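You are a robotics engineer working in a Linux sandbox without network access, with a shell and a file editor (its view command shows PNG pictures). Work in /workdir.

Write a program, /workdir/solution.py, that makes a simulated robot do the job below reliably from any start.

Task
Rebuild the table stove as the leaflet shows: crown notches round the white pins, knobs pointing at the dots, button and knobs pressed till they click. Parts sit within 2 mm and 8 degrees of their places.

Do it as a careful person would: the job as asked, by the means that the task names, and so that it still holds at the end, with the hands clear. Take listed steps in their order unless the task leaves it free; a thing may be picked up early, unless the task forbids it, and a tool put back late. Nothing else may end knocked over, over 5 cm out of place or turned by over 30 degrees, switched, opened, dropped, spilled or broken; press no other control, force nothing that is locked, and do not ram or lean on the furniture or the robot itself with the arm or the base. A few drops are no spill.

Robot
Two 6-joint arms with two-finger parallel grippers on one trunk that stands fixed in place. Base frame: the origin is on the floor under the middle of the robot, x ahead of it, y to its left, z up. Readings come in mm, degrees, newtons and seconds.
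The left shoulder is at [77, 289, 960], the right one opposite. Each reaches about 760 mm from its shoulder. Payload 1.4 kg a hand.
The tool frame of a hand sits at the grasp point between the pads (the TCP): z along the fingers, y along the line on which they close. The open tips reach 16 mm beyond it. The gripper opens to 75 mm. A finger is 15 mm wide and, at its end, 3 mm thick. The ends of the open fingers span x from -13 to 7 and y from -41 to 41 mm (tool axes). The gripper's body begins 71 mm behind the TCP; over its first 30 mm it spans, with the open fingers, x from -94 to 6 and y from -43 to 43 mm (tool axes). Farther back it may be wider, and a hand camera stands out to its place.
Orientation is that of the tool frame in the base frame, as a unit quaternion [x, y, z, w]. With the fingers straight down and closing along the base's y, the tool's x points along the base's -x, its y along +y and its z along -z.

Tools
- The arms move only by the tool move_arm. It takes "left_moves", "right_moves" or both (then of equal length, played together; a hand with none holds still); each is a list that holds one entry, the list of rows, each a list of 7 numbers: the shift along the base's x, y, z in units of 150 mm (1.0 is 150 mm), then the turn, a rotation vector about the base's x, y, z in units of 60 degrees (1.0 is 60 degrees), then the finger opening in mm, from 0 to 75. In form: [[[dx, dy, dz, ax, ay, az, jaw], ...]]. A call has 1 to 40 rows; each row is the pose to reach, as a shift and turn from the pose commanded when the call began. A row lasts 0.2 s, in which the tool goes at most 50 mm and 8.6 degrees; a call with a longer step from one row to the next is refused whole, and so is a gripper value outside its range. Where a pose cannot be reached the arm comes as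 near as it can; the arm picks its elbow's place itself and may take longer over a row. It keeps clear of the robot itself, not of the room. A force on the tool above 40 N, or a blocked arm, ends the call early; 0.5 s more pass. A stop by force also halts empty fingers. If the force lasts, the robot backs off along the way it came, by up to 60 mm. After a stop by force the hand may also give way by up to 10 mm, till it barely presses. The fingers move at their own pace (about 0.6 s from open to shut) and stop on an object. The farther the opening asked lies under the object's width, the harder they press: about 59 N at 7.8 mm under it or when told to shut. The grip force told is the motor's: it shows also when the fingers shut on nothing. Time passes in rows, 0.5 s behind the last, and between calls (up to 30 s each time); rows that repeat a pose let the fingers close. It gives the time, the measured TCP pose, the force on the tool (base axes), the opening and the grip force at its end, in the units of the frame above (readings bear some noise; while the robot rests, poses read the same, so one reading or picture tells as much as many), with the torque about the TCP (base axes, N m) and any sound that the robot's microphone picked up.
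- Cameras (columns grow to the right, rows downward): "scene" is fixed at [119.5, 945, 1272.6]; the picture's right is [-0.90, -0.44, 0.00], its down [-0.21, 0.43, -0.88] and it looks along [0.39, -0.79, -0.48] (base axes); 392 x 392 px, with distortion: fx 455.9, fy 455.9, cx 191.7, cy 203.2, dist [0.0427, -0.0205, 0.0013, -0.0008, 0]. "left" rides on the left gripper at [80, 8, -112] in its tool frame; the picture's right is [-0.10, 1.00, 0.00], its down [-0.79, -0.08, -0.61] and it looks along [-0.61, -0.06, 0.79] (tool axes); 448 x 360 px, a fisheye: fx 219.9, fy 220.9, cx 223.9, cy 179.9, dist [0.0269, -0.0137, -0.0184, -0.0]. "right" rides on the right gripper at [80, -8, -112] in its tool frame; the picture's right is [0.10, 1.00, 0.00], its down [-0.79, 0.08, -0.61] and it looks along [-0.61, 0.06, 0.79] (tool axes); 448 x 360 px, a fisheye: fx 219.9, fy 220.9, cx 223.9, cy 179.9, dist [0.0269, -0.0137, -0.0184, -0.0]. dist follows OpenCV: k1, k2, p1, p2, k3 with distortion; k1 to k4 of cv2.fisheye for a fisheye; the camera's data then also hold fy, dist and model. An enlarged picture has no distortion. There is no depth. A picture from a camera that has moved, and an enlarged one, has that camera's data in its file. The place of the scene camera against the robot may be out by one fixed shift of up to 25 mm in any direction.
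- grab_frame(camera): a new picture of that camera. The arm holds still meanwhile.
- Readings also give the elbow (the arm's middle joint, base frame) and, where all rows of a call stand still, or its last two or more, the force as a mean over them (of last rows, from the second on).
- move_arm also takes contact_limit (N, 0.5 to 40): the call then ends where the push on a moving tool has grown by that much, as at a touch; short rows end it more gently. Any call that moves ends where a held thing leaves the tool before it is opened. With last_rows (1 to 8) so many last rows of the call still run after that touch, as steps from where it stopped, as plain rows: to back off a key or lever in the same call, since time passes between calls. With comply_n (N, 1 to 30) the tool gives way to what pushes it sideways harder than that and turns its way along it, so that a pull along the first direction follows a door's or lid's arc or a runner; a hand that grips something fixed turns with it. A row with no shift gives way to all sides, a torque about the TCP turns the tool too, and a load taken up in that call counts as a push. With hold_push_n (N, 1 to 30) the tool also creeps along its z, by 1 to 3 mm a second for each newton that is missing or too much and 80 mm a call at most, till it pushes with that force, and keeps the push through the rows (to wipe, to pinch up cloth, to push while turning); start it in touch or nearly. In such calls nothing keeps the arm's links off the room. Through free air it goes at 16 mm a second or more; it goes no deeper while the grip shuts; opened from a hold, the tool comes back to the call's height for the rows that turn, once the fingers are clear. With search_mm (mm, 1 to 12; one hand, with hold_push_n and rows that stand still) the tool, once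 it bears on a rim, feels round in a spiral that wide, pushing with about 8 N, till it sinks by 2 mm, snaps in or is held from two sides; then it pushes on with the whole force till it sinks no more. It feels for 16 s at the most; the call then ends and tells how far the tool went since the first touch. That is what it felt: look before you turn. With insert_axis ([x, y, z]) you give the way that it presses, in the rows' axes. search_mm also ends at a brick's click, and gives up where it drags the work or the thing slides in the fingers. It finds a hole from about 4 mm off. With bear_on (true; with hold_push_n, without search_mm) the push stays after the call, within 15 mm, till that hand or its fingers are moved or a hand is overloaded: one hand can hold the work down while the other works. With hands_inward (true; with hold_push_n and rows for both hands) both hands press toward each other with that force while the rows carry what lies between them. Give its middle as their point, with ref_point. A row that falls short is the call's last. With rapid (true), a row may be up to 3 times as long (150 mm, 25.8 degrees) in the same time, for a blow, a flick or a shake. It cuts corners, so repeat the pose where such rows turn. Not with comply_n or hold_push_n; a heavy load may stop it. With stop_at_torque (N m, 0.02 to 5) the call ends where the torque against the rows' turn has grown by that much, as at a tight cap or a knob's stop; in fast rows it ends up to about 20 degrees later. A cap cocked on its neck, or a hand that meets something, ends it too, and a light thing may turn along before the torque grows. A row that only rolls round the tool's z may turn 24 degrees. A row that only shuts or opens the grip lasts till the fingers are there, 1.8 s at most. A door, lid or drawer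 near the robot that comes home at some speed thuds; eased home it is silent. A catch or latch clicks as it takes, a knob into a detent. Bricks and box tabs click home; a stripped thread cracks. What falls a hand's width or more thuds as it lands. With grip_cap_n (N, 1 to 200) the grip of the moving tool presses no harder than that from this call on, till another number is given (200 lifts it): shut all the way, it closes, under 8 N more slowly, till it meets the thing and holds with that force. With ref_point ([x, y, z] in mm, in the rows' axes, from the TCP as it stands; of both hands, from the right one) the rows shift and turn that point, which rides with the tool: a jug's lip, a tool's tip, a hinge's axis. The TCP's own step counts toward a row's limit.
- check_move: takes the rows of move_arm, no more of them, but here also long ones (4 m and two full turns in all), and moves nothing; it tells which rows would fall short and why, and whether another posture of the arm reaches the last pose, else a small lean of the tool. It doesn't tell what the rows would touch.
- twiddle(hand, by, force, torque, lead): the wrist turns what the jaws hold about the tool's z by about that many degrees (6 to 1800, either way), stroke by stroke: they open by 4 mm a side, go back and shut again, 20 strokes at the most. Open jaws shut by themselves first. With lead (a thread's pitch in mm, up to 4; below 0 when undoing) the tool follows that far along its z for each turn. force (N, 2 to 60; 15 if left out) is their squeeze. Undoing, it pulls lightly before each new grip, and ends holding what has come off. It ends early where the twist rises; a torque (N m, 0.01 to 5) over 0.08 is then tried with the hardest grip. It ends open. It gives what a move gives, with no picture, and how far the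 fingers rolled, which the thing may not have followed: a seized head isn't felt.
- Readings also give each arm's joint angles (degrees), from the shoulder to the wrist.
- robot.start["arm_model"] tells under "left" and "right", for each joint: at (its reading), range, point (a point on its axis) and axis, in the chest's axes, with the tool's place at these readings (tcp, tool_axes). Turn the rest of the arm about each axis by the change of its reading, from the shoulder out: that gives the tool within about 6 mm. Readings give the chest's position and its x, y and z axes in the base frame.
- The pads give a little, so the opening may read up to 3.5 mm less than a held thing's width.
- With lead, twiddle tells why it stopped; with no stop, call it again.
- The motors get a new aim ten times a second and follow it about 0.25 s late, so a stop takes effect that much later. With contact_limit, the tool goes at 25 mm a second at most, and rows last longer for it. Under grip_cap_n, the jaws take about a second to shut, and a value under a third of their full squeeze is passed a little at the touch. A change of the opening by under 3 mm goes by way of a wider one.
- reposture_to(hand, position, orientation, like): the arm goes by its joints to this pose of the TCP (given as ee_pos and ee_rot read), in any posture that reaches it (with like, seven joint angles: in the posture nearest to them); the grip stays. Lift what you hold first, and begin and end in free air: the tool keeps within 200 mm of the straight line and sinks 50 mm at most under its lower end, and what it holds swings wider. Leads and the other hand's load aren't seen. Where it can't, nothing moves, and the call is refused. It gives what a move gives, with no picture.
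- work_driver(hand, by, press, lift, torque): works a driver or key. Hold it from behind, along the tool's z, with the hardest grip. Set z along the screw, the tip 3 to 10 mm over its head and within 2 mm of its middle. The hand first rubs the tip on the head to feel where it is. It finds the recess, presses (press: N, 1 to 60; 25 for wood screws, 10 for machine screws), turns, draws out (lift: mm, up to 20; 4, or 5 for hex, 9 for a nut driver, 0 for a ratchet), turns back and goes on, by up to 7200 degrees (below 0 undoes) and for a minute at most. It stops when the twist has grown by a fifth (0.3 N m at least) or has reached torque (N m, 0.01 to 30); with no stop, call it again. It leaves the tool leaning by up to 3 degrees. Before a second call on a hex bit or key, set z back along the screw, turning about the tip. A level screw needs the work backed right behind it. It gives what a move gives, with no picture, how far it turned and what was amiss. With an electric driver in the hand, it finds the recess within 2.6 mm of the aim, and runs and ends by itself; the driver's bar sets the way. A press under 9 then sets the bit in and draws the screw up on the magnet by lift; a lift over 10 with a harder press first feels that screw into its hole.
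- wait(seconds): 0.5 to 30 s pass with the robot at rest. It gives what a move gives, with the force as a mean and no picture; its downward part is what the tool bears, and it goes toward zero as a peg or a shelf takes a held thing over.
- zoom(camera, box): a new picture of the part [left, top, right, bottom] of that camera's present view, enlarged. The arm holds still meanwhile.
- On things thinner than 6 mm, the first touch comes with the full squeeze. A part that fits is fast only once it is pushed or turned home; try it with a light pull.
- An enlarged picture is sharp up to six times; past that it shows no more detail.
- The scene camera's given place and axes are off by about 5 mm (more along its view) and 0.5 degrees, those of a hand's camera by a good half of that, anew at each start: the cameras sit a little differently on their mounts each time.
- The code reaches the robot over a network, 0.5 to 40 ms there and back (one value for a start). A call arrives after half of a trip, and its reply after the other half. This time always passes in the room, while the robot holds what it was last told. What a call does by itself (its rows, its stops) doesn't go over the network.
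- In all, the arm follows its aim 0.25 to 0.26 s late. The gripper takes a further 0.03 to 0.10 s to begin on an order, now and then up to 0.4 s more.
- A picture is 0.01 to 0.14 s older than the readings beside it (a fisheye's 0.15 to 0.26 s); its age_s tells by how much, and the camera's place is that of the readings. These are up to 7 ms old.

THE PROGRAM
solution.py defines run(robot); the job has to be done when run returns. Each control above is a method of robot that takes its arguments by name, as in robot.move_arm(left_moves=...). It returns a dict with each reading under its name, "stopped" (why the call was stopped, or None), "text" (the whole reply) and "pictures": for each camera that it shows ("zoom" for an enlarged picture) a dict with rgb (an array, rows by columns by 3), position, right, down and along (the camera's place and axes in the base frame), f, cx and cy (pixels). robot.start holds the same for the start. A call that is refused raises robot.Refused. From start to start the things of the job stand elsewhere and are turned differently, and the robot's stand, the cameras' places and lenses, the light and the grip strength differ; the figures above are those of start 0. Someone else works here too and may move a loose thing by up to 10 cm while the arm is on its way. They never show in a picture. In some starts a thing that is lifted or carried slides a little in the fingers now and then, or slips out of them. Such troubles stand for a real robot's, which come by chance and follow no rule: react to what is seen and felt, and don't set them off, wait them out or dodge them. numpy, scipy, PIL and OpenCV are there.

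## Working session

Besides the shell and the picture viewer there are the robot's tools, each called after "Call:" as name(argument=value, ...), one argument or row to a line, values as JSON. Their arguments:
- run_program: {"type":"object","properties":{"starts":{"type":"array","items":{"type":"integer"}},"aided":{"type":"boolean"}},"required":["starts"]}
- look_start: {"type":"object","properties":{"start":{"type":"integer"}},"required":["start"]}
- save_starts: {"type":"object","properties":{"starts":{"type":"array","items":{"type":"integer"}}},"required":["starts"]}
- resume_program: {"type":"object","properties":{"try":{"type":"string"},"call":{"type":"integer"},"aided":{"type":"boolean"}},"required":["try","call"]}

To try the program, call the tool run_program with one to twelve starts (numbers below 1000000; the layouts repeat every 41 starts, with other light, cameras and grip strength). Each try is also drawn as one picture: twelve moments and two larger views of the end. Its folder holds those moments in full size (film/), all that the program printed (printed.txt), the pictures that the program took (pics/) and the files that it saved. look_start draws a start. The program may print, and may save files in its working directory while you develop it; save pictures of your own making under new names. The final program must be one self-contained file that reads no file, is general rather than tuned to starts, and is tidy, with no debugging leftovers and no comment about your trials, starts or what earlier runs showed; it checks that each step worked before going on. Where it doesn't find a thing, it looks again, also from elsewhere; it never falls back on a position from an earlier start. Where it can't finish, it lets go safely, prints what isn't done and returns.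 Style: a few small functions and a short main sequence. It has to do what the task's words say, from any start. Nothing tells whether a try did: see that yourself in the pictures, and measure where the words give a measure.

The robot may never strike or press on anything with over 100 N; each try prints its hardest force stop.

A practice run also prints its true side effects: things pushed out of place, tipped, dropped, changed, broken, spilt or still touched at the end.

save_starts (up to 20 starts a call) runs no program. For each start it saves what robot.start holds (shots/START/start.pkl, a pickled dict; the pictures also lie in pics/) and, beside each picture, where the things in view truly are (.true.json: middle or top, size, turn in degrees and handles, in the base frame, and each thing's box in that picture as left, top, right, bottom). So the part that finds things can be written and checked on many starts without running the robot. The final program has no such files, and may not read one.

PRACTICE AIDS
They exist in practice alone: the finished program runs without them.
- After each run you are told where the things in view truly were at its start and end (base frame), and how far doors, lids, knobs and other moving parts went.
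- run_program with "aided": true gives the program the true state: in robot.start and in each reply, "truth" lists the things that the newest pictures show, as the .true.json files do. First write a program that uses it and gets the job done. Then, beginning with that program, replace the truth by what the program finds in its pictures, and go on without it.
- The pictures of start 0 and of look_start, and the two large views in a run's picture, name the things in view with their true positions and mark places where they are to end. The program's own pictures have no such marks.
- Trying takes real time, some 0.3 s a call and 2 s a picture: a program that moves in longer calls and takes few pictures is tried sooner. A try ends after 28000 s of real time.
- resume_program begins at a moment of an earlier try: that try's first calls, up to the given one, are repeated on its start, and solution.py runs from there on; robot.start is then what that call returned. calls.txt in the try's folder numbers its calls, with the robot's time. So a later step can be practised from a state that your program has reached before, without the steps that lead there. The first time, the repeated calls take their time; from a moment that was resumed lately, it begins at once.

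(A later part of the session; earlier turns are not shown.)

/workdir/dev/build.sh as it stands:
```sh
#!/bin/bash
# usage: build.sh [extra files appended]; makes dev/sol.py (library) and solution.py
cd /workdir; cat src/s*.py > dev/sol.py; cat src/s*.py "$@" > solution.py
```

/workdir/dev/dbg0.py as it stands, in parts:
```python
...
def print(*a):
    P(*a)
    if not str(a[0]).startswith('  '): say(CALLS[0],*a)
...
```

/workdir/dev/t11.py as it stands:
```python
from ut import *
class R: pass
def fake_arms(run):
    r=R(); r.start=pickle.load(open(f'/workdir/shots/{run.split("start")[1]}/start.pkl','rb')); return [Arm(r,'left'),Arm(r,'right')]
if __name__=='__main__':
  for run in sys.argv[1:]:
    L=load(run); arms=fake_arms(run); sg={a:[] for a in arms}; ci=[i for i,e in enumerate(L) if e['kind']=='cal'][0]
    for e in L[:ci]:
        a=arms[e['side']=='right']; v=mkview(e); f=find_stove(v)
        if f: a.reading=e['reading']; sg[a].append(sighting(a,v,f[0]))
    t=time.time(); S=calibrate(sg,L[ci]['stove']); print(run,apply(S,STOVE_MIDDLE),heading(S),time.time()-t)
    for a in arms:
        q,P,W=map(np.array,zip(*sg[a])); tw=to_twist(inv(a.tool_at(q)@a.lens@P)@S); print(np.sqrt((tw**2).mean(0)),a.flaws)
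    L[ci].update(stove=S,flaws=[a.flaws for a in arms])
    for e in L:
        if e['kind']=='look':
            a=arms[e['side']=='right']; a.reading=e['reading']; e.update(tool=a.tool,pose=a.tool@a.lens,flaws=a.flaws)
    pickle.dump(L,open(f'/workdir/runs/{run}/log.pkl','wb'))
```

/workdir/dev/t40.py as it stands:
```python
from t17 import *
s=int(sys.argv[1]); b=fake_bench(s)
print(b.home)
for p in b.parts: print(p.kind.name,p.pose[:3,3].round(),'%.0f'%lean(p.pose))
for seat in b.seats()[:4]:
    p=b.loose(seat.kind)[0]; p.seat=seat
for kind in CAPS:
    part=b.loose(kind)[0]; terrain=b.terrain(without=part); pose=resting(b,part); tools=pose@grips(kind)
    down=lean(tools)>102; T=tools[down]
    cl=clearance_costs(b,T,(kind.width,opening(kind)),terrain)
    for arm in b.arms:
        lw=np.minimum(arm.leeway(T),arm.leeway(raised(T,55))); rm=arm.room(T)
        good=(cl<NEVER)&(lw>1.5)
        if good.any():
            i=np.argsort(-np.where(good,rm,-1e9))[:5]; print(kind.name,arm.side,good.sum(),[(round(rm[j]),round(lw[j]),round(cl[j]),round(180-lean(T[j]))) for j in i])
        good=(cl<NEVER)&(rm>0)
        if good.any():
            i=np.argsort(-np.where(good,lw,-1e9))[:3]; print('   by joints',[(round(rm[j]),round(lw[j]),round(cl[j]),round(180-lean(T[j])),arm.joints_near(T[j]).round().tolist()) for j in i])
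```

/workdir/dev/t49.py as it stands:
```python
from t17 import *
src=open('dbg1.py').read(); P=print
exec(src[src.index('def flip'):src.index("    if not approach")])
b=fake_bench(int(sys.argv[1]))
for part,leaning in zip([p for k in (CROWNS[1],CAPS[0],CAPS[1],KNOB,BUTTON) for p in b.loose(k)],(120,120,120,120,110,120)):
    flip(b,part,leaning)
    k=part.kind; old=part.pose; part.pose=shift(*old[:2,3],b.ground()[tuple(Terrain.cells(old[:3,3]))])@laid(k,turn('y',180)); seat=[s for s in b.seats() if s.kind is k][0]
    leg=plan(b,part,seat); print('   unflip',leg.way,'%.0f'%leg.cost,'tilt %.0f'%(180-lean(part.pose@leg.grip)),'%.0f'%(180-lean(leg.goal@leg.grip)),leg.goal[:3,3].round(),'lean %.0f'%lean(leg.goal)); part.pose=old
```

```bash
cd /workdir/dev && sed -i 's/b\.seats()/b.seats/g' t17.py t40.py t49.py && cat t17.py && nproc && free -g | head -2; python -m pyflakes sol.py 2>&1 | head
```

```text
# offline planning on the true layouts
from ut import *
from t13 import kind_of
from t11 import fake_arms
TR=pickle.load(open('truths.pkl','rb'))
def fake_bench(s):
    T=TR[s]; arms=fake_arms(f'start{s}'); st=[t for t in T if t['name']=='table stove'][0]
    for a in arms: a.flaws[0]=1e-6
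    S=shift(*st['centre'][:2],STOVE_TOP)@turn('z',st['yaw']+90)@shift(17,0,0); b=Bench(arms,S,1)
    bb=[t for t in T if t['name']=='burner board'] or [dict(centre=[st['centre'][0]-25,st['centre'][1]-326],yaw=-90)]
    sb=[t for t in T if t['name']=='support board'] or [dict(centre=[st['centre'][0]-15,st['centre'][1]+300],yaw=-90)]
    for t,x,y in ((bb[0],145,110),(sb[0],160,85)):
        P=shift(*t['centre'][:2],748)@turn('z',t['yaw']+90); b.boards.append(apply(P,block(-x,x,-y,y,0)))
        if x==145: b.pegs=[apply(P,circle(0,o,7.5,r)) for o,r in ((76,19),(-76,14))]
    G=Terrain(b.boards+b.pegs)
    for t in T:
        if any(w in t['name'] for w in('board','table','leaflet')): continue
        k=kind_of(t['name']); ds=np.arange(0,360,10.); P=shift(*t['centre'])@turn('z',ds)@turn('y',t['tilt'])@turn('z',t['yaw']+90-ds)@shift(*-k.shape.middle)
        pts=apply(P,k.shape.points); d=(G.heights[tuple(np.moveaxis(G.cells(pts),-1,0))]-pts[...,2]); P=P[np.clip(d,0,None).sum(1).argmin()]
        if t['tilt']>60 and s==27: P=shift(*t['centre'])@turn('z',90)@turn('y',90)@shift(*-k.shape.middle)
        b.parts.append(Part(k,P))
    return b
if __name__=='__main__':
  for s in map(int,sys.argv[1:]):
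    b=fake_bench(s); out=[]; t=time.time()
    for seat in b.seats:
        txt=seat.kind.name.split()[-1][:4]+':'
        if not b.loose(seat.kind): continue
        for n in range(5):
            leg=min((plan(b,p,seat) for p in b.loose(seat.kind)),key=lambda l:l.cost)
            if leg.cost>=NEVER: txt+='FAIL'; b.parts.remove(b.loose(seat.kind)[0]); break
            txt+='%s%d/%d'%(leg.arm.side[0].upper(),180-lean(leg.grip),leg.cost)+{'seat':'','stop':'>','turn':'~'}[leg.way]; leg.part.pose=leg.goal
            if leg.way=='seat': leg.part.seat=seat; break
        out.append(txt)
    print(s,' '.join(out),'%.0fs'%(time.time()-t),flush=True)
2
               total        used        free      shared  buff/cache   available
Mem:               3           0           3           0           0           3
python3.13: No module named pyflakes
```

```bash
cd /workdir && ls runs | tr '\n' ' '; cat dev/t20.py; cat dev/ed.py
```

```text
002_start1 003_start11 004_start8 006_start26 007_start26 008_start1 008_start27 009_start26 009_start8 010_start8 011_start19 011_start26 012_start1 012_start14 012_start26 012_start27 013_start26 014_start26 015_start4 015_start9 016_start4 017_start0 017_start1 017_start18 017_start19 017_start26 017_start27 017_start4 017_start9 018_start0 018_start1 018_start18 018_start27 018_start3 018_start9 019_start10 019_start12 019_start16 019_start2 020_start10 020_start12 020_start16 020_start5 021_start12 022_start12 023_start10 023_start12 023_start17 023_start21 023_start22 023_start5 024_start0 024_start11 024_start13 024_start14 024_start15 024_start17 024_start19 024_start20 024_start22 024_start23 024_start30 024_start8 025_start0 025_start13 025_start15 025_start23 025_start30 025_start9 from ut import *
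K={k.name:k for k in KINDS}
def show(run,idx,scale=4,size=620,cols=2,raw=True):
    L=load(run); ims=[]
    for i in idx:
        e=L[i]; v=mkview(e); f=[f for f in e['fits'] if f[0]!='stove'][-1]; sh=K[f[0]].shape
        pts=apply(f[1],sh.points)
        if raw: ims.append(crop(cv2.resize(v.rgb[...,::-1],None,fx=scale,fy=scale,interpolation=cv2.INTER_CUBIC),v,pts,scale,size))
        ims.append(crop(draw(v,sh,f[1],scale),v,pts,scale,size))
    mont(ims,'/workdir/v/m.png',cols)
if __name__=='__main__': show(sys.argv[1],list(map(int,sys.argv[2:])),cols=4,size=450)
def both(run,idx,cols=3,scale=1.4):
    L=load(run); ims=[]
    for i in idx:
        e=L[i]; v=mkview(e); im=cv2.resize(v.rgb[...,::-1],None,fx=scale,fy=scale,interpolation=cv2.INTER_CUBIC)
        for f in e['fits']:
            if f[0]=='stove':
                sh=Assembly([(STOVE_SHAPES[e['large']],np.eye(4))]+[(K[n].shape,p) for n,p in e['built']],e['seat'][:3,3],130); im=draw(v,sh,f[1],scale,(0,255,0),im)
            else: im=draw(v,K[f[0]].shape,f[1],scale,im=im)
        ims.append(im)
    mont(ims,'/workdir/v/m.png',cols,1,[str(i) for i in idx])
def sub(f,a,b):
    f='/workdir/'+f; s=open(f).read(); assert s.count(a)==1,(f,a,s.count(a)); open(f,'w').write(s.replace(a,b))
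def between(f,a,b,new):
    f='/workdir/'+f; s=open(f).read(); i=s.index(a); j=s.index(b,i) if b else len(s); open(f,'w').write(s[:i]+new+s[j:])
```

```bash
cd /workdir && ls -la --time-style=full-iso runs/025_* | head -60; ls -la --time-style=full-iso src solution.py; ls -ld --time-style=full-iso runs/02[3-5]*
```

```text
runs/025_start0:
total 792
drwxr-xr-x  4 agent agent   4096 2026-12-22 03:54:32.826151676 +0000 .
drwxr-xr-x 71 agent agent   4096 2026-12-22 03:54:43.282152036 +0000 ..
-rw-r--r--  1 agent agent     30 1970-01-01 00:00:00.000000000 +0000 calls.txt
drwxr-xr-x  2 agent agent   4096 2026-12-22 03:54:32.810151675 +0000 film
-rw-r--r--  1 agent agent 780214 1970-01-01 00:00:00.000000000 +0000 film.png
drwxr-xr-x  2 agent agent   4096 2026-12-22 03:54:22.003594641 +0000 pics
-rw-r--r--  1 agent agent     18 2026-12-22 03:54:24.362151384 +0000 printed.txt
-rw-r--r--  1 agent agent    234 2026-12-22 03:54:20.490758254 +0000 solution.py

runs/025_start13:
total 744
drwxr-xr-x  4 agent agent   4096 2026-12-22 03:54:30.686151602 +0000 .
drwxr-xr-x 71 agent agent   4096 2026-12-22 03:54:43.282152036 +0000 ..
-rw-r--r--  1 agent agent     30 1970-01-01 00:00:00.000000000 +0000 calls.txt
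drwxr-xr-x  2 agent agent   4096 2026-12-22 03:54:30.670151601 +0000 film
-rw-r--r--  1 agent agent 732059 1970-01-01 00:00:00.000000000 +0000 film.png
drwxr-xr-x  2 agent agent   4096 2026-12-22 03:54:19.784437746 +0000 pics
-rw-r--r--  1 agent agent     18 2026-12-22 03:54:22.454174797 +0000 printed.txt
-rw-r--r--  1 agent agent    234 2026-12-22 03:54:18.311316907 +0000 solution.py

runs/025_start15:
total 820
drwxr-xr-x  4 agent agent   4096 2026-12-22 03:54:54.506152423 +0000 .
drwxr-xr-x 71 agent agent   4096 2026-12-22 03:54:43.282152036 +0000 ..
-rw-r--r--  1 agent agent     30 1970-01-01 00:00:00.000000000 +0000 calls.txt
drwxr-xr-x  2 agent agent   4096 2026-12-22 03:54:54.490152422 +0000 film
-rw-r--r--  1 agent agent 808836 1970-01-01 00:00:00.000000000 +0000 film.png
drwxr-xr-x  2 agent agent   4096 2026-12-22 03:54:42.959654332 +0000 pics
-rw-r--r--  1 agent agent     18 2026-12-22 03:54:45.718152120 +0000 printed.txt
-rw-r--r--  1 agent agent    234 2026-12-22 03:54:41.407277114 +0000 solution.py

runs/025_start23:
total 764
drwxr-xr-x  4 agent agent   4096 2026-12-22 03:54:30.690151602 +0000 .
drwxr-xr-x 71 agent agent   4096 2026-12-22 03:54:43.282152036 +0000 ..
-rw-r--r--  1 agent agent     30 1970-01-01 00:00:00.000000000 +0000 calls.txt
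drwxr-xr-x  2 agent agent   4096 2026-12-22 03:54:30.674151601 +0000 film
-rw-r--r--  1 agent agent 751237 1970-01-01 00:00:00.000000000 +0000 film.png
drwxr-xr-x  2 agent agent   4096 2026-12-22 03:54:20.539241133 +0000 pics
-rw-r--r--  1 agent agent     18 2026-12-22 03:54:22.930151335 +0000 printed.txt
-rw-r--r--  1 agent agent    234 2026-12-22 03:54:19.047834212 +0000 solution.py

runs/025_start30:
total 760
drwxr-xr-x  4 agent agent   4096 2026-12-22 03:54:34.474151732 +0000 .
drwxr-xr-x 71 agent agent   4096 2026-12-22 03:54:43.282152036 +0000 ..
-rw-r--r--  1 agent agent     30 1970-01-01 00:00:00.000000000 +0000 calls.txt
drwxr-xr-x  2 agent agent   4096 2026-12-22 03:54:34.458151732 +0000 film
-rw-r--r--  1 agent agent 747150 1970-01-01 00:00:00.000000000 +0000 film.png
drwxr-xr-x  2 agent agent   4096 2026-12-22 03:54:21.729403493 +0000 pics
-rw-r--r--  1 agent agent     18 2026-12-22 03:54:24.122151376 +0000 printed.txt
-rw-r--r--  1 agent agent    234 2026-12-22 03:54:20.141856353 +0000 solution.py

runs/025_start9:
total 768
drwxr-xr-x  4 agent agent   4096 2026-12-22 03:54:55.110152444 +0000 .
drwxr-xr-x 71 agent agent   4096 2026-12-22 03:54:43.282152036 +0000 ..
-rw-r--r--  1 agent agent     30 1970-01-01 00:00:00.000000000 +0000 calls.txt
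-rw-r--r-- 1 agent agent 97148 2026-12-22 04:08:12.506179925 +0000 solution.py

src:
total 120
drwxr-xr-x  2 agent agent  4096 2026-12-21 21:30:00.863147454 +0000 .
drwxr-xr-x 10 agent agent  4096 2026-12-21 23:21:12.009586432 +0000 ..
-rw-r--r--  1 agent agent  2810 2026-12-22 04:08:12.375642607 +0000 s1_geo.py
-rw-r--r--  1 agent agent  2599 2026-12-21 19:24:52.398826205 +0000 s2_kin.py
-rw-r--r--  1 agent agent  6445 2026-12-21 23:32:13.515079499 +0000 s3_shape.py
-rw-r--r--  1 agent agent  8732 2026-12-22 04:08:12.380887263 +0000 s4_things.py
-rw-r--r--  1 agent agent  9890 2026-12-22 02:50:48.515500329 +0000 s5_view.py
-rw-r--r--  1 agent agent  8201 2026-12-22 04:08:12.382873462 +0000 s6_arm.py
-rw-r--r--  1 agent agent  7952 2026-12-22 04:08:12.385215705 +0000 s7_cal.py
-rw-r--r--  1 agent agent 18523 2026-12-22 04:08:12.388571448 +0000 s8_bench.py
-rw-r--r--  1 agent agent  8336 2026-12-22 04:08:12.392566435 +0000 s9a_plan.py
-rw-r--r--  1 agent agent 16479 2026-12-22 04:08:12.398090518 +0000 s9b_act.py
drwxr-xr-x 4 agent agent 4096 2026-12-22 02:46:45.902011512 +0000 runs/023_start10
drwxr-xr-x 4 agent agent 4096 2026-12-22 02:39:26.017996351 +0000 runs/023_start12
drwxr-xr-x 4 agent agent 4096 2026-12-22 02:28:53.565974554 +0000 runs/023_start17
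drwxr-xr-x 4 agent agent 4096 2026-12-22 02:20:16.801956744 +0000 runs/023_start21
drwxr-xr-x 4 agent agent 4096 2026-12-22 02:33:55.781984970 +0000 runs/023_start22
drwxr-xr-x 4 agent agent 4096 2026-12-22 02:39:22.453996229 +0000 runs/023_start5
drwxr-xr-x 4 agent agent 4096 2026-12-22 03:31:15.042103502 +0000 runs/024_start0
drwxr-xr-x 4 agent agent 4096 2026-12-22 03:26:43.322094137 +0000 runs/024_start11
drwxr-xr-x 4 agent agent 4096 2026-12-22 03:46:59.162136040 +0000 runs/024_start13
drwxr-xr-x 4 agent agent 4096 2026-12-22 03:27:23.054095507 +0000 runs/024_start14
drwxr-xr-x 4 agent agent 4096 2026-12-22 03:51:14.666144846 +0000 runs/024_start15
drwxr-xr-x 4 agent agent 4096 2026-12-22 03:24:27.022089440 +0000 runs/024_start17
drwxr-xr-x 4 agent agent 4096 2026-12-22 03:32:00.098105055 +0000 runs/024_start19
drwxr-xr-x 4 agent agent 4096 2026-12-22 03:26:35.050093852 +0000 runs/024_start20
drwxr-xr-x 4 agent agent 4096 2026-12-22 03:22:27.878085334 +0000 runs/024_start22
drwxr-xr-x 4 agent agent 4096 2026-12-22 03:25:51.874092364 +0000 runs/024_start23
drwxr-xr-x 4 agent agent 4096 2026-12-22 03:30:04.866101083 +0000 runs/024_start30
drwxr-xr-x 4 agent agent 4096 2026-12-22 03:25:32.510091697 +0000 runs/024_start8
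drwxr-xr-x 4 agent agent 4096 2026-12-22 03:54:32.826151676 +0000 runs/025_start0
drwxr-xr-x 4 agent agent 4096 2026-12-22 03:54:30.686151602 +0000 runs/025_start13
drwxr-xr-x 4 agent agent 4096 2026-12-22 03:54:54.506152423 +0000 runs/025_start15
drwxr-xr-x 4 agent agent 4096 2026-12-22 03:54:30.690151602 +0000 runs/025_start23
drwxr-xr-x 4 agent agent 4096 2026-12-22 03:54:34.474151732 +0000 runs/025_start30
drwxr-xr-x 4 agent agent 4096 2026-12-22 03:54:55.110152444 +0000 runs/025_start9
```

```bash
cd /workdir && cat runs/025_start0/solution.py; for s in 0 13 15 23 30 9; do cat runs/025_start$s/printed.txt; done; cd dev && (timeout 550 python t17.py 0 13 15 19 20 > o1.txt 2>&1 & timeout 550 python t17.py 23 30 1 26 5 > o2.txt 2>&1; wait; cat o1.txt o2.txt)
```

```text
def run(robot):
    r=robot.move_arm(left_moves=[[[0,0,0,0,0,0,0]]*3],right_moves=[[[0,0,0,0,0,0,0]]*3])
    r=robot.wait(seconds=1)
    print(r['left_finger_force'],r['right_finger_force'],r['left_finger_gap'],r['right_finger_gap'])
45.4 44.9 0.1 0.1
40.7 37.0 0.1 0.0
42.9 39.2 0.0 0.0
41.9 37.2 0.0 0.0
41.8 42.6 0.1 0.0
44.9 42.8 0.1 0.0
0 crow:R40/10>L19/1 crow:R30/11>L24/3 ring:R10/4>L19/1 ring:R14/8>L30/5 cap:R14/7>L19/2 cap:R52/26>L30/5 supp:L15/1 supp:L35/8 butt:R10/3>L5/0 knob:L10/0 knob:R5/4>R19/1 28s
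13 crow:R25/6>L19/1 crow:R45/16>L25/4 ring:R19/5>L14/1 ring:L24/5 cap:R14/6>L19/2 cap:R14/7>L24/4 supp:L15/1 supp:L45/12>L20/2 butt:R5/3>L5/0 knob:L20/2 knob:R14/3 28s
15 crow:L20/2 crow:R5/0 ring:R15/4>L5/0 ring:R40/2 cap:L19/6 cap:R19/5 supp:L0/0 supp:L5/0 knob:L0/1 butt:R0/0 knob:R0/0 9s
19 crow:R35/16>L35/9 crow:R35/8>L5/0 ring:R5/12>L35/9 ring:R10/3>L5/0 cap:R10/14>L35/10 cap:R52/20>L5/0 supp:L44/4 supp:L40/8>L10/0 knob:L30/5 butt:R5/3>L10/0 knob:R5/3>L0/0 30s
20 crow:R45/14>L14/1 crow:R30/6>L5/0 ring:L14/1 ring:R5/3>L10/0 cap:R5/6>L14/2 cap:R0/4>L10/1 supp:L15/1 supp:L40/14>L5/0 knob:R10/0 butt:R25/3 knob:L19/0 17s
23 crow:R35/7>L0/0 crow:R24/1 ring:L0/0 ring:R19/1 cap:R30/6>L0/1 cap:R19/2 supp:L5/0 supp:L45/10>L0/0 knob:L10/0 butt:R5/3>L0/0 knob:L20/2 17s
30 crow:R10/4>L5/0 crow:R19/5>L10/0 ring:L10/0 ring:R10/4>L5/0 cap:R50/15>L10/0 cap:L5/2 supp:L10/1 supp:L40/9>L5/0 knob:L30/5 butt:R5/7>L25/4 knob:L5/5>L24/2 31s
1 crow:R25/3 crow:R10/3>L0/0 ring:R5/3>L5/0 ring:R5/3>L5/0 cap:R24/4 cap:L14/2 supp:L5/0 supp:L15/1 knob:L0/0 butt:R50/16~L5/0 knob:L10/1 18s
26 crow:R10/4>L10/0 crow:R45/12>L14/1 ring:R14/3>L10/0 ring:L14/2 cap:L10/2 cap:R30/7 supp:L5/0 supp:L10/1 butt:R19/1 knob:L14/1 knob:R10/0 15s
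5 crow:L15/1 crow:R5/3>L0/0 ring:L10/0 ring:L5/0 cap:L8/62 cap:L14/6 supp:L0/0 supp:L10/0 butt:R5/3>L5/0 knob:L0/0 knob:L0/0 13s
```

```bash
cd /workdir && cat > dev/lint.py <<'EOF'
import ast,sys,builtins,symtable,re
src=open(sys.argv[1]).read(); tree=ast.parse(src); top=symtable.symtable(src,'x','exec')
defined={s.get_name() for s in top.get_symbols() if s.is_assigned() or s.is_imported() or s.is_namespace()}
used=set()
def walk(t):
    for s in t.get_symbols():
        if s.is_referenced() and (s.is_global() or t is top):
            used.add(s.get_name())
            if s.get_name() not in defined and not hasattr(builtins,s.get_name()): print('undefined',s.get_name(),'in',t.get_name())
        if t is not top and t.get_type()=='function' and s.is_local() and not s.is_referenced() and not s.get_name().startswith(('_','.')):
            if not any(s.get_name() in [x.get_name() for x in c.get_symbols() if x.is_free()] for c in t.get_children()): print('unused local',s.get_name(),'in',t.get_name())
    for c in t.get_children(): walk(c)
walk(top); print('unused globals',sorted(defined-used))
attrs={n.attr for n in ast.walk(tree) if isinstance(n,ast.Attribute) and isinstance(n.ctx,ast.Load)}
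for c in ast.walk(tree):
    if isinstance(c,ast.ClassDef):
        for f in c.body:
            if isinstance(f,ast.FunctionDef) and f.name not in attrs and not f.name.startswith('__'): print('unused method',c.name,f.name)
print('stored only',{n.attr for n in ast.walk(tree) if isinstance(n,ast.Attribute) and isinstance(n.ctx,ast.Store)}-attrs)
print('max line',max(map(len,src.split('\n'))),'lines',src.count('\n'))
EOF
dev/build.sh dev/dbg0.py; python dev/lint.py dev/sol.py; python -c "import ast;ast.parse(open('solution.py').read())"
```

```text
unused local gap in sample
unused local r0 in slices
unused local r1 in slices
unused local k in slices
unused local across in edges
unused local gap in finger_hulls
unused local levels in finger_hulls
unused local z in finger_hulls
unused local thick in finger_hulls
unused local gap in hand_points
unused local right in surroundings
unused local left in surroundings
unused local strength in ridges
unused local way in ridges
unused local self in __str__
unused local times in route
unused local large_sides in find_stove
unused local burners in seats_of
unused local height in seats_of
unused local depth in seats_of
unused local self in fitted
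unused local kind in loose
unused local seat in in_the_way
unused local self in missing
unused local without in terrain
unused local spots in unhidden
unused local eye in unhidden
unused local terrain in unhidden
unused local pose in hulls_of
unused local costs in by_spin
unused globals ['FINGERS_DOWN', 'run', 'stove_shape']
stored only {'force'}
max line 140 lines 1814
```

Call:
run_program(
  starts=[15,13,0,19,20,23,24,21,25,28,29,7],
)

```text
start 15: the program ran to its end; ended at 900 s after 531 calls; force stops 0; side effects: none; picture: runs/026_start15/film.png
truly, at the start (base frame, mm): table stove middle [353.0, 128.0, 784.0], turned -91.0 degrees; large burner crown middle [400.0, -127.0, 761.0], turned -163.0 degrees; large flame ring middle [517.0, -215.0, 751.0], turned 51.0 degrees; large stove cap middle [184.0, -112.0, 746.0], turned -173.0 degrees; stove pan support middle [477.0, 475.0, 775.0], turned 162.0 degrees; small burner crown middle [432.0, -407.0, 753.0], turned -141.0 degrees; small flame ring middle [212.0, -254.0, 752.0], turned -154.0 degrees; small stove cap middle [245.0, -315.0, 747.0], turned 104.0 degrees; stove pan support middle [289.0, 520.0, 771.0], turned 17.0 degrees; stove knob middle [274.0, -103.0, 758.0], turned 23.0 degrees; stove knob middle [318.0, -226.0, 758.0], turned -55.0 degrees; spark button middle [314.0, -340.0, 748.0], turned 151.0 degrees; burner board middle [360.0, -195.0, 747.0], turned -90.0 degrees; stove leaflet middle [655.0, 83.0, 873.0], turned -93.0 degrees
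truly, at the end (base frame, mm): table stove middle [353.0, 127.0, 784.0], turned -91.0 degrees; large burner crown middle [373.0, 215.0, 817.0], turned -91.0 degrees; large flame ring middle [373.0, 215.0, 830.0], turned -39.0 degrees; large stove cap middle [373.0, 215.0, 836.0], turned 156.0 degrees; stove pan support middle [369.0, 39.0, 829.0], turned 89.0 degrees; small burner crown middle [368.0, 39.0, 817.0], turned -93.0 degrees; small flame ring middle [369.0, 39.0, 830.0], turned 141.0 degrees; small stove cap middle [370.0, 39.0, 836.0], turned 121.0 degrees; stove pan support middle [373.0, 216.0, 829.0], turned -91.0 degrees; stove knob middle [258.0, 218.0, 813.0], turned -91.0 degrees; stove knob middle [254.0, 42.0, 813.0], turned -91.0 degrees; spark button middle [256.0, 130.0, 811.0], turned 180.0 degrees; support board middle [373.0, 448.0, 744.0], turned -91.0 degrees; burner board middle [361.0, -195.0, 747.0], turned -90.0 degrees
149 Trying again: the small crown is not where it lay
531 The stove is rebuilt.
531 END calls 531 pics 161 real 1616 cpu 169

start 13: the program ran to its end; ended at 1396 s after 798 calls; force stops 0; side effects: none; picture: runs/026_start13/film.png
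truly, at the start (base frame, mm): table stove middle [557.0, 165.0, 784.0], turned -90.0 degrees; large burner crown middle [588.0, -138.0, 761.0], turned 68.0 degrees; large flame ring middle [600.0, -264.0, 751.0], turned 91.0 degrees; large stove cap middle [516.0, -263.0, 751.0], turned -175.0 degrees; stove pan support middle [662.0, 543.0, 771.0], turned -50.0 degrees; small burner crown middle [720.0, -194.0, 753.0], turned -91.0 degrees; small flame ring middle [350.0, 79.0, 745.0], turned -28.0 degrees; small stove cap middle [445.0, -265.0, 750.0], turned -113.0 degrees; stove pan support middle [411.0, 483.0, 775.0], turned 85.0 degrees; stove knob middle [440.0, -95.0, 758.0], turned 128.0 degrees; stove knob middle [441.0, -154.0, 758.0], turned 107.0 degrees; spark button middle [353.0, -283.0, 748.0], turned 9.0 degrees; burner board middle [510.0, -145.0, 747.0], turned -90.0 degrees
truly, at the end (base frame, mm): table stove middle [557.0, 165.0, 784.0], turned -90.0 degrees; large burner crown middle [575.0, 254.0, 817.0], turned -91.0 degrees; large flame ring middle [575.0, 254.0, 830.0], turned 155.0 degrees; large stove cap middle [575.0, 255.0, 836.0], turned -126.0 degrees; stove pan support middle [575.0, 253.0, 829.0], turned -180.0 degrees; small burner crown middle [575.0, 78.0, 817.0], turned -90.0 degrees; small flame ring middle [575.0, 78.0, 830.0], turned 103.0 degrees; small stove cap middle [575.0, 79.0, 836.0], turned 61.0 degrees; stove pan support middle [575.0, 78.0, 829.0], turned 0.0 degrees; stove knob middle [460.0, 77.0, 813.0], turned -89.0 degrees; stove knob middle [460.0, 253.0, 813.0], turned -91.0 degrees; spark button middle [460.0, 165.0, 811.0], turned 77.0 degrees; support board middle [517.0, 492.0, 744.0],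 turned -90.0 degrees; burner board middle [510.0, -145.0, 747.0], turned -90.0 degrees
247 Trying again: the small flame ring is not where it lay
307 Trying again: the part slipped out of the fingers
798 The stove is rebuilt.
798 END calls 798 pics 182 real 2321 cpu 189

start 0: the program ran to its end; ended at 1146 s after 658 calls; force stops 0; side effects: none; picture: runs/026_start0/film.png
truly, at the start (base frame, mm): table stove middle [561.0, 148.0, 784.0], turned -90.0 degrees; large burner crown middle [660.0, -123.0, 761.0], turned 60.0 degrees; large flame ring middle [397.0, -249.0, 750.0], turned -180.0 degrees; large stove cap middle [578.0, -338.0, 746.0], turned 42.0 degrees; stove pan support middle [670.0, 468.0, 771.0], turned -28.0 degrees; small burner crown middle [660.0, -270.0, 761.0], turned -160.0 degrees; small flame ring middle [411.0, -311.0, 750.0], turned -135.0 degrees; small stove cap middle [747.0, -171.0, 746.0], turned 129.0 degrees; stove pan support middle [459.0, 513.0, 771.0], turned 162.0 degrees; stove knob middle [489.0, -94.0, 758.0], turned 75.0 degrees; stove knob middle [375.0, -112.0, 750.0], turned 27.0 degrees; spark button middle [504.0, -220.0, 756.0], turned -169.0 degrees; burner board middle [560.0, -195.0, 747.0], turned -90.0 degrees
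truly, at the end (base frame, mm): table stove middle [561.0, 148.0, 784.0], turned -90.0 degrees; large burner crown middle [579.0, 236.0, 817.0], turned -90.0 degrees; large flame ring middle [579.0, 235.0, 830.0], turned -10.0 degrees; large stove cap middle [579.0, 236.0, 836.0], turned -49.0 degrees; stove pan support middle [579.0, 236.0, 829.0], turned -90.0 degrees; small burner crown middle [579.0, 60.0, 817.0], turned -90.0 degrees; small flame ring middle [580.0, 59.0, 830.0], turned -33.0 degrees; small stove cap middle [580.0, 59.0, 836.0], turned 19.0 degrees; stove pan support middle [580.0, 61.0, 829.0], turned 90.0 degrees; stove knob middle [464.0, 236.0, 813.0], turned -90.0 degrees; stove knob middle [464.0, 60.0, 813.0], turned -90.0 degrees; spark button middle [464.0, 148.0, 811.0], turned 62.0 degrees; support board middle [544.0, 430.0, 744.0], turned -90.0 degrees
658 The stove is rebuilt.
658 END calls 658 pics 172 real 1936 cpu 166

start 19: the program ran to its end; ended at 1181 s after 668 calls; force stops 0; side effects: none; picture: runs/026_start19/film.png
truly, at the start (base frame, mm): table stove middle [554.0, 185.0, 784.0], turned -178.0 degrees; large burner crown middle [662.0, -169.0, 761.0], turned -86.0 degrees; large flame ring middle [541.0, -368.0, 745.0], turned -73.0 degrees; large stove cap middle [588.0, -292.0, 754.0], turned 167.0 degrees; stove pan support middle [686.0, 479.0, 771.0], turned 142.0 degrees; small burner crown middle [679.0, -315.0, 753.0], turned 165.0 degrees; small flame ring middle [425.0, -297.0, 753.0], turned -179.0 degrees; small stove cap middle [747.0, -183.0, 746.0], turned -54.0 degrees; stove pan support middle [448.0, 488.0, 771.0], turned -178.0 degrees; stove knob middle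 [416.0, -88.0, 758.0], turned 74.0 degrees; stove knob middle [410.0, -201.0, 758.0], turned -133.0 degrees; spark button middle [472.0, -225.0, 756.0], turned 72.0 degrees; burner board middle [554.0, -189.0, 747.0], turned -93.0 degrees
truly, at the end (base frame, mm): table stove middle [554.0, 185.0, 784.0], turned -178.0 degrees; large burner crown middle [643.0, 169.0, 817.0], turned -178.0 degrees; large flame ring middle [643.0, 168.0, 830.0], turned -1.0 degrees; large stove cap middle [644.0, 168.0, 836.0], turned 29.0 degrees; stove pan support middle [467.0, 165.0, 829.0], turned -88.0 degrees; small burner crown middle [467.0, 165.0, 817.0], turned -179.0 degrees; small flame ring middle [467.0, 165.0, 830.0], turned 173.0 degrees; small stove cap middle [467.0, 165.0, 836.0], turned 17.0 degrees; stove pan support middle [642.0, 170.0, 829.0], turned 92.0 degrees; stove knob middle [639.0, 284.0, 813.0], turned -179.0 degrees; stove knob middle [463.0, 279.0, 813.0], turned -179.0 degrees; spark button middle [551.0, 281.0, 811.0], turned 163.0 degrees; burner board middle [554.0, -190.0, 747.0], turned -93.0 degrees; support board middle [568.0, 441.0, 744.0], turned -89.0 degrees
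668 The stove is rebuilt.
668 END calls 668 pics 171 real 1969 cpu 181

start 20: the program ran to its end; ended at 1132 s after 648 calls; force stops 0; side effects: none; picture: runs/026_start20/film.png
truly, at the start (base frame, mm): table stove middle [499.0, 144.0, 784.0], turned -89.0 degrees; large burner crown middle [617.0, -139.0, 753.0], turned 14.0 degrees; large flame ring middle [314.0, -349.0, 745.0], turned -100.0 degrees; large stove cap middle [352.0, -207.0, 754.0], turned -2.0 degrees; stove pan support middle [652.0, 443.0, 771.0], turned -173.0 degrees; small burner crown middle [727.0, -254.0, 753.0], turned -30.0 degrees; small flame ring middle [327.0, 13.0, 745.0], turned -79.0 degrees; small stove cap middle [472.0, -315.0, 747.0], turned 12.0 degrees; stove pan support middle [414.0, 497.0, 771.0], turned -5.0 degrees; stove knob middle [308.0, -124.0, 756.0], turned -143.0 degrees; stove knob middle [447.0, -184.0, 758.0], turned 67.0 degrees; spark button middle [393.0, -329.0, 748.0], turned -59.0 degrees; burner board middle [460.0, -195.0, 747.0], turned -90.0 degrees
truly, at the end (base frame, mm): table stove middle [499.0, 144.0, 784.0], turned -89.0 degrees; large burner crown middle [515.0, 233.0, 817.0], turned -89.0 degrees; large flame ring middle [516.0, 233.0, 830.0], turned 102.0 degrees; large stove cap middle [516.0, 233.0, 836.0], turned 79.0 degrees; stove pan support middle [515.0, 232.0, 829.0], turned 91.0 degrees; small burner crown middle [518.0, 57.0, 817.0], turned -89.0 degrees; small flame ring middle [518.0, 57.0, 830.0], turned -88.0 degrees; small stove cap middle [518.0, 57.0, 836.0], turned 34.0 degrees; stove pan support middle [518.0, 56.0, 829.0], turned -89.0 degrees; stove knob middle [400.0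, 230.0, 813.0], turned -89.0 degrees; stove knob middle [403.0, 54.0, 813.0], turned -89.0 degrees; spark button middle [402.0, 142.0, 811.0], turned -167.0 degrees; burner board middle [460.0, -195.0, 747.0], turned -90.0 degrees; support board middle [469.0, 444.0, 744.0], turned -91.0 degrees
648 The stove is rebuilt.
648 END calls 648 pics 165 real 1934 cpu 170

start 23: the program ran to its end; ended at 1065 s after 611 calls; force stops 0; side effects: none; picture: runs/026_start23/film.png
truly, at the start (base frame, mm): table stove middle [420.0, 178.0, 784.0], turned 85.0 degrees; large burner crown middle [560.0, -73.0, 761.0], turned 60.0 degrees; large flame ring middle [397.0, -329.0, 745.0], turned -161.0 degrees; large stove cap middle [555.0, -199.0, 754.0], turned -65.0 degrees; stove pan support middle [634.0, 493.0, 771.0], turned 18.0 degrees; small burner crown middle [673.0, -299.0, 753.0], turned -119.0 degrees; small flame ring middle [302.0, -99.0, 750.0], turned -169.0 degrees; small stove cap middle [484.0, -81.0, 757.0], turned -84.0 degrees; stove pan support middle [367.0, 564.0, 771.0], turned 108.0 degrees; stove knob middle [383.0, -103.0, 758.0], turned -176.0 degrees; stove knob middle [331.0, -178.0, 758.0], turned 125.0 degrees; spark button middle [334.0, -245.0, 756.0], turned -134.0 degrees; burner board middle [460.0, -145.0, 747.0], turned -90.0 degrees; support board middle [460.0, 480.0, 744.0], turned -90.0 degrees
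truly, at the end (base frame, mm): table stove middle [420.0, 178.0, 784.0], turned 85.0 degrees; large burner crown middle [394.0, 93.0, 817.0], turned 83.0 degrees; large flame ring middle [395.0, 93.0, 830.0], turned -126.0 degrees; large stove cap middle [395.0, 93.0, 836.0], turned -179.0 degrees; stove pan support middle [394.0, 93.0, 829.0], turned -5.0 degrees; small burner crown middle [411.0, 268.0, 817.0], turned 84.0 degrees; small flame ring middle [410.0, 268.0, 830.0], turned 93.0 degrees; small stove cap middle [410.0, 268.0, 836.0], turned 163.0 degrees; stove pan support middle [411.0, 267.0, 829.0], turned -5.0 degrees; stove knob middle [525.0, 257.0, 813.0], turned 84.0 degrees; stove knob middle [509.0, 82.0, 812.0], turned 84.0 degrees; spark button middle [517.0, 170.0, 811.0], turned 111.0 degrees; support board middle [460.0, 480.0, 744.0], turned -90.0 degrees; burner board middle [460.0, -145.0, 747.0], turned -90.0 degrees
168 Trying again: the large crown is not where it lay
432 Trying again: the part slipped out of the fingers
611 The stove is rebuilt.
611 END calls 611 pics 176 real 1931 cpu 174

start 24: the program ran to its end; ended at 1143 s after 643 calls; force stops 0; side effects: none; picture: runs/026_start24/film.png
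truly, at the start (base frame, mm): table stove middle [578.0, 193.0, 784.0], turned -91.0 degrees; large flame ring middle [709.0, -147.0, 753.0], turned 73.0 degrees; large stove cap middle [396.0, -2.0, 746.0], turned -79.0 degrees; stove pan support middle [625.0, 533.0, 775.0], turned 160.0 degrees; small burner crown middle [730.0, -268.0, 753.0], turned -141.0 degrees; small flame ring middle [541.0, -196.0, 753.0], turned -49.0 degrees; small stove cap middle [535.0, -279.0, 746.0], turned -63.0 degrees; stove pan support middle [433.0, 494.0, 771.0], turned -76.0 degrees; stove knob middle [445.0, -153.0, 758.0], turned 2.0 degrees; stove knob middle [418.0, -197.0, 758.0], turned -167.0 degrees; spark button middle [426.0, -297.0, 748.0], turned -26.0 degrees
truly, at the end (base frame, mm): table stove middle [578.0, 193.0, 784.0], turned -91.0 degrees; large burner crown middle [597.0, 281.0, 817.0], turned -92.0 degrees; large flame ring middle [597.0, 282.0, 830.0], turned -118.0 degrees; large stove cap middle [598.0, 282.0, 836.0], turned 170.0 degrees; stove pan support middle [595.0, 104.0, 829.0], turned 89.0 degrees; small burner crown middle [594.0, 104.0, 817.0], turned -91.0 degrees; small flame ring middle [595.0, 104.0, 830.0], turned 180.0 degrees; small stove cap middle [595.0, 103.0, 836.0], turned 175.0 degrees; stove pan support middle [598.0, 281.0, 829.0], turned -91.0 degrees; stove knob middle [479.0, 107.0, 813.0], turned -92.0 degrees; stove knob middle [482.0, 283.0, 813.0], turned -91.0 degrees; spark button middle [481.0, 195.0, 811.0], turned -137.0 degrees
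643 The stove is rebuilt.
643 END calls 643 pics 167 real 1926 cpu 174

start 21: the program ran to its end; ended at 1287 s after 736 calls; force stops 0; side effects: none; picture: runs/026_start21/film.png
truly, at the start (base frame, mm): table stove middle [488.0, 78.0, 784.0], turned -87.0 degrees; large burner crown middle [574.0, -167.0, 761.0], turned -7.0 degrees; large flame ring middle [592.0, -259.0, 753.0], turned 86.0 degrees; large stove cap middle [411.0, -173.0, 754.0], turned 111.0 degrees; stove pan support middle [558.0, 423.0, 775.0], turned -81.0 degrees; small burner crown middle [540.0, -414.0, 753.0], turned -62.0 degrees; small flame ring middle [698.0, -361.0, 745.0], turned -38.0 degrees; small stove cap middle [285.0, -156.0, 746.0], turned 0.0 degrees; stove pan support middle [329.0, 450.0, 771.0], turned -34.0 degrees; stove knob middle [298.0, -226.0, 750.0], turned -156.0 degrees; stove knob middle [294.0, -323.0, 750.0], turned 51.0 degrees; spark button middle [411.0, -383.0, 748.0], turned -53.0 degrees; burner board middle [460.0, -245.0, 747.0], turned -90.0 degrees; support board middle [448.0, 381.0, 744.0], turned -90.0 degrees
truly, at the end (base frame, mm): table stove middle [488.0, 78.0, 784.0], turned -87.0 degrees; large burner crown middle [501.0, 166.0, 817.0], turned -87.0 degrees; large flame ring middle [501.0, 165.0, 830.0], turned 159.0 degrees; large stove cap middle [501.0, 165.0, 836.0], turned -21.0 degrees; stove pan support middle [502.0, 166.0, 829.0], turned -177.0 degrees; small burner crown middle [509.0, -9.0, 817.0], turned -89.0 degrees; small flame ring middle [509.0, -9.0, 830.0], turned -84.0 degrees; small stove cap middle [508.0, -9.0, 836.0], turned -66.0 degrees; stove pan support middle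 [510.0, -10.0, 829.0], turned -177.0 degrees; stove knob middle [395.0, -15.0, 813.0], turned -87.0 degrees; stove knob middle [387.0, 161.0, 813.0], turned -88.0 degrees; spark button middle [391.0, 73.0, 811.0], turned 30.0 degrees; support board middle [448.0, 381.0, 744.0], turned -90.0 degrees; burner board middle [460.0, -245.0, 747.0], turned -90.0 degrees
392 Trying again: the fingers missed the small cap
736 The stove is rebuilt.
736 END calls 736 pics 200 real 2135 cpu 193

start 25: the program ran to its end; ended at 1173 s after 697 calls; force stops 0; side effects: none; picture: runs/026_start25/film.png
truly, at the start (base frame, mm): table stove middle [600.0, 125.0, 784.0], turned -91.0 degrees; large burner crown middle [591.0, -175.0, 761.0], turned 76.0 degrees; large flame ring middle [405.0, -291.0, 751.0], turned -102.0 degrees; large stove cap middle [396.0, 150.0, 746.0], turned 174.0 degrees; stove pan support middle [692.0, 506.0, 771.0], turned 89.0 degrees; small burner crown middle [621.0, -283.0, 761.0], turned 165.0 degrees; small flame ring middle [581.0, -362.0, 745.0], turned -54.0 degrees; small stove cap middle [383.0, -119.0, 746.0], turned 22.0 degrees; stove pan support middle [443.0, 419.0, 775.0], turned 60.0 degrees; stove knob middle [396.0, -175.0, 750.0], turned 4.0 degrees; stove knob middle [490.0, -242.0, 758.0], turned -146.0 degrees; spark button middle [471.0, -314.0, 748.0], turned 73.0 degrees
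truly, at the end (base frame, mm): table stove middle [600.0, 125.0, 784.0], turned -91.0 degrees; large burner crown middle [621.0, 213.0, 817.0], turned -91.0 degrees; large flame ring middle [621.0, 213.0, 830.0], turned 53.0 degrees; large stove cap middle [621.0, 213.0, 836.0], turned 162.0 degrees; stove pan support middle [617.0, 37.0, 829.0], turned -1.0 degrees; small burner crown middle [616.0, 36.0, 817.0], turned -91.0 degrees; small flame ring middle [617.0, 36.0, 830.0], turned 13.0 degrees; small stove cap middle [617.0, 36.0, 836.0], turned 20.0 degrees; stove pan support middle [621.0, 213.0, 829.0], turned -1.0 degrees; stove knob middle [505.0, 216.0, 813.0], turned -91.0 degrees; stove knob middle [501.0, 40.0, 813.0], turned -91.0 degrees; spark button middle [503.0, 128.0, 811.0], turned -48.0 degrees; support board middle [558.0, 434.0, 744.0], turned -88.0 degrees; burner board middle [560.0, -195.0, 747.0], turned -90.0 degrees
464 Trying again: the knob is not where it lay
697 The stove is rebuilt.
697 END calls 697 pics 173 real 1956 cpu 166

start 28: the program ran to its end; ended at 941 s after 546 calls; force stops 0; side effects: none; picture: runs/026_start28/film.png
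truly, at the start (base frame, mm): table stove middle [493.0, 280.0, 784.0], turned -91.0 degrees; large burner crown middle [560.0, 27.0, 761.0], turned 60.0 degrees; large flame ring middle [310.0, -143.0, 751.0], turned -161.0 degrees; large stove cap middle [472.0, -7.0, 754.0], turned 54.0 degrees; stove pan support middle [623.0, 626.0, 771.0], turned 4.0 degrees; small burner crown middle [649.0, -224.0, 753.0], turned -37.0 degrees; small flame ring middle [321.0, 153.0, 745.0], turned -104.0 degrees; small stove cap middle [649.0, -65.0, 746.0], turned -127.0 degrees; stove pan support middle [339.0, 650.0, 771.0], turned -13.0 degrees; stove knob middle [336.0, 36.0, 758.0], turned -140.0 degrees; stove knob middle [393.0, -25.0, 758.0], turned 71.0 degrees; spark button middle [400.0, -145.0, 756.0], turned 39.0 degrees; burner board middle [460.0, -45.0, 747.0], turned -90.0 degrees; support board middle [464.0, 568.0, 744.0], turned -88.0 degrees
truly, at the end (base frame, mm): table stove middle [493.0, 280.0, 784.0], turned -91.0 degrees; large burner crown middle [513.0, 368.0, 817.0], turned -91.0 degrees; large flame ring middle [513.0, 367.0, 830.0], turned -81.0 degrees; large stove cap middle [513.0, 367.0, 836.0], turned 43.0 degrees; stove pan support middle [509.0, 191.0, 829.0], turned -91.0 degrees; small burner crown middle [509.0, 192.0, 817.0], turned -91.0 degrees; small flame ring middle [509.0, 192.0, 830.0], turned -86.0 degrees; small stove cap middle [510.0, 192.0, 836.0], turned 72.0 degrees; stove pan support middle [513.0, 368.0, 829.0], turned -1.0 degrees; stove knob middle [398.0, 369.0, 813.0], turned -91.0 degrees; stove knob middle [394.0, 193.0, 813.0], turned -92.0 degrees; spark button middle [396.0, 281.0, 811.0], turned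 98.0 degrees; support board middle [464.0, 568.0, 744.0], turned -88.0 degrees
546 The stove is rebuilt.
546 END calls 546 pics 158 real 1642 cpu 161

start 29: the program ran to its end; ended at 1266 s after 720 calls; force stops 0; side effects: none; picture: runs/026_start29/film.png
truly, at the start (base frame, mm): table stove middle [477.0, 226.0, 784.0], turned -90.0 degrees; large burner crown middle [545.0, -67.0, 761.0], turned -58.0 degrees; large flame ring middle [323.0, -262.0, 745.0], turned 90.0 degrees; large stove cap middle [475.0, -240.0, 746.0], turned 40.0 degrees; stove pan support middle [592.0, 582.0, 771.0], turned 164.0 degrees; small burner crown middle [618.0, -164.0, 753.0], turned 107.0 degrees; small flame ring middle [690.0, -218.0, 745.0], turned -152.0 degrees; small stove cap middle [455.0, -120.0, 754.0], turned 98.0 degrees; stove pan support middle [324.0, 564.0, 775.0], turned 101.0 degrees; stove knob middle [310.0, 47.0, 750.0], turned 96.0 degrees; stove knob middle [275.0, -112.0, 750.0], turned 14.0 degrees; spark button middle [330.0, -177.0, 756.0], turned 95.0 degrees; burner board middle [460.0, -95.0, 747.0], turned -90.0 degrees
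truly, at the end (base frame, mm): table stove middle [477.0, 226.0, 784.0], turned -90.0 degrees; large burner crown middle [495.0, 314.0, 817.0], turned -90.0 degrees; large flame ring middle [495.0, 314.0, 830.0], turned -139.0 degrees; large stove cap middle [495.0, 314.0, 836.0], turned -50.0 degrees; stove pan support middle [496.0, 314.0, 829.0], turned 180.0 degrees; small burner crown middle [494.0, 138.0, 817.0], turned -91.0 degrees; small flame ring middle [495.0, 138.0, 830.0], turned 70.0 degrees; small stove cap middle [495.0, 138.0, 836.0], turned 128.0 degrees; stove pan support middle [494.0, 138.0, 829.0], turned 180.0 degrees; stove knob middle [380.0, 314.0, 813.0], turned -90.0 degrees; stove knob middle [380.0, 138.0, 813.0], turned -90.0 degrees; spark button middle [380.0, 226.0, 811.0], turned -63.0 degrees; support board middle [445.0, 536.0, 744.0], turned -97.0 degrees; burner board middle [460.0, -95.0, 747.0], turned -90.0 degrees
166 Trying again: the small crown is not where it lay
573 Trying again: a move was refused: the rows must be a list of 1 to 40 entries
607 Trying again: the button doesn't sit right
719 The stove is rebuilt.
719 END calls 719 pics 221 real 2131 cpu 222

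start 7: the program ran to its end; ended at 1128 s after 654 calls; force stops 0; side effects: none; picture: runs/026_start7/film.png
truly, at the start (base frame, mm): table stove middle [504.0, 177.0, 784.0], turned -92.0 degrees; large burner crown middle [559.0, -89.0, 761.0], turned 39.0 degrees; large flame ring middle [676.0, -112.0, 745.0], turned 33.0 degrees; large stove cap middle [304.0, 19.0, 746.0], turned -139.0 degrees; stove pan support middle [591.0, 540.0, 771.0], turned 36.0 degrees; small burner crown middle [504.0, -364.0, 753.0], turned -162.0 degrees; small flame ring middle [723.0, -181.0, 745.0], turned 57.0 degrees; small stove cap middle [304.0, -208.0, 747.0], turned -155.0 degrees; stove pan support middle [385.0, 575.0, 771.0], turned -154.0 degrees; stove knob middle [304.0, -57.0, 755.0], turned 11.0 degrees; stove knob middle [399.0, -157.0, 758.0], turned -53.0 degrees; spark button middle [535.0, -296.0, 748.0], turned -38.0 degrees; burner board middle [460.0, -145.0, 747.0], turned -90.0 degrees; support board middle [473.0, 480.0, 744.0], turned -90.0 degrees
truly, at the end (base frame, mm): table stove middle [504.0, 177.0, 784.0], turned -92.0 degrees; large burner crown middle [525.0, 265.0, 817.0], turned -92.0 degrees; large flame ring middle [525.0, 265.0, 830.0], turned 83.0 degrees; large stove cap middle [526.0, 265.0, 836.0], turned 69.0 degrees; stove pan support middle [519.0, 88.0, 829.0], turned -2.0 degrees; small burner crown middle [518.0, 88.0, 817.0], turned -93.0 degrees; small flame ring middle [518.0, 88.0, 830.0], turned -105.0 degrees; small stove cap middle [517.0, 89.0, 836.0], turned -19.0 degrees; stove pan support middle [525.0, 264.0, 829.0], turned 88.0 degrees; stove knob middle [410.0, 268.0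, 813.0], turned -93.0 degrees; stove knob middle [404.0, 92.0, 813.0], turned -93.0 degrees; spark button middle [407.0, 180.0, 811.0], turned 12.0 degrees; support board middle [473.0, 480.0, 744.0], turned -90.0 degrees; burner board middle [460.0, -145.0, 747.0], turned -90.0 degrees
334 Trying again: the large cap can't be made out in the fingers
654 The stove is rebuilt.
654 END calls 654 pics 181 real 1980 cpu 180
```

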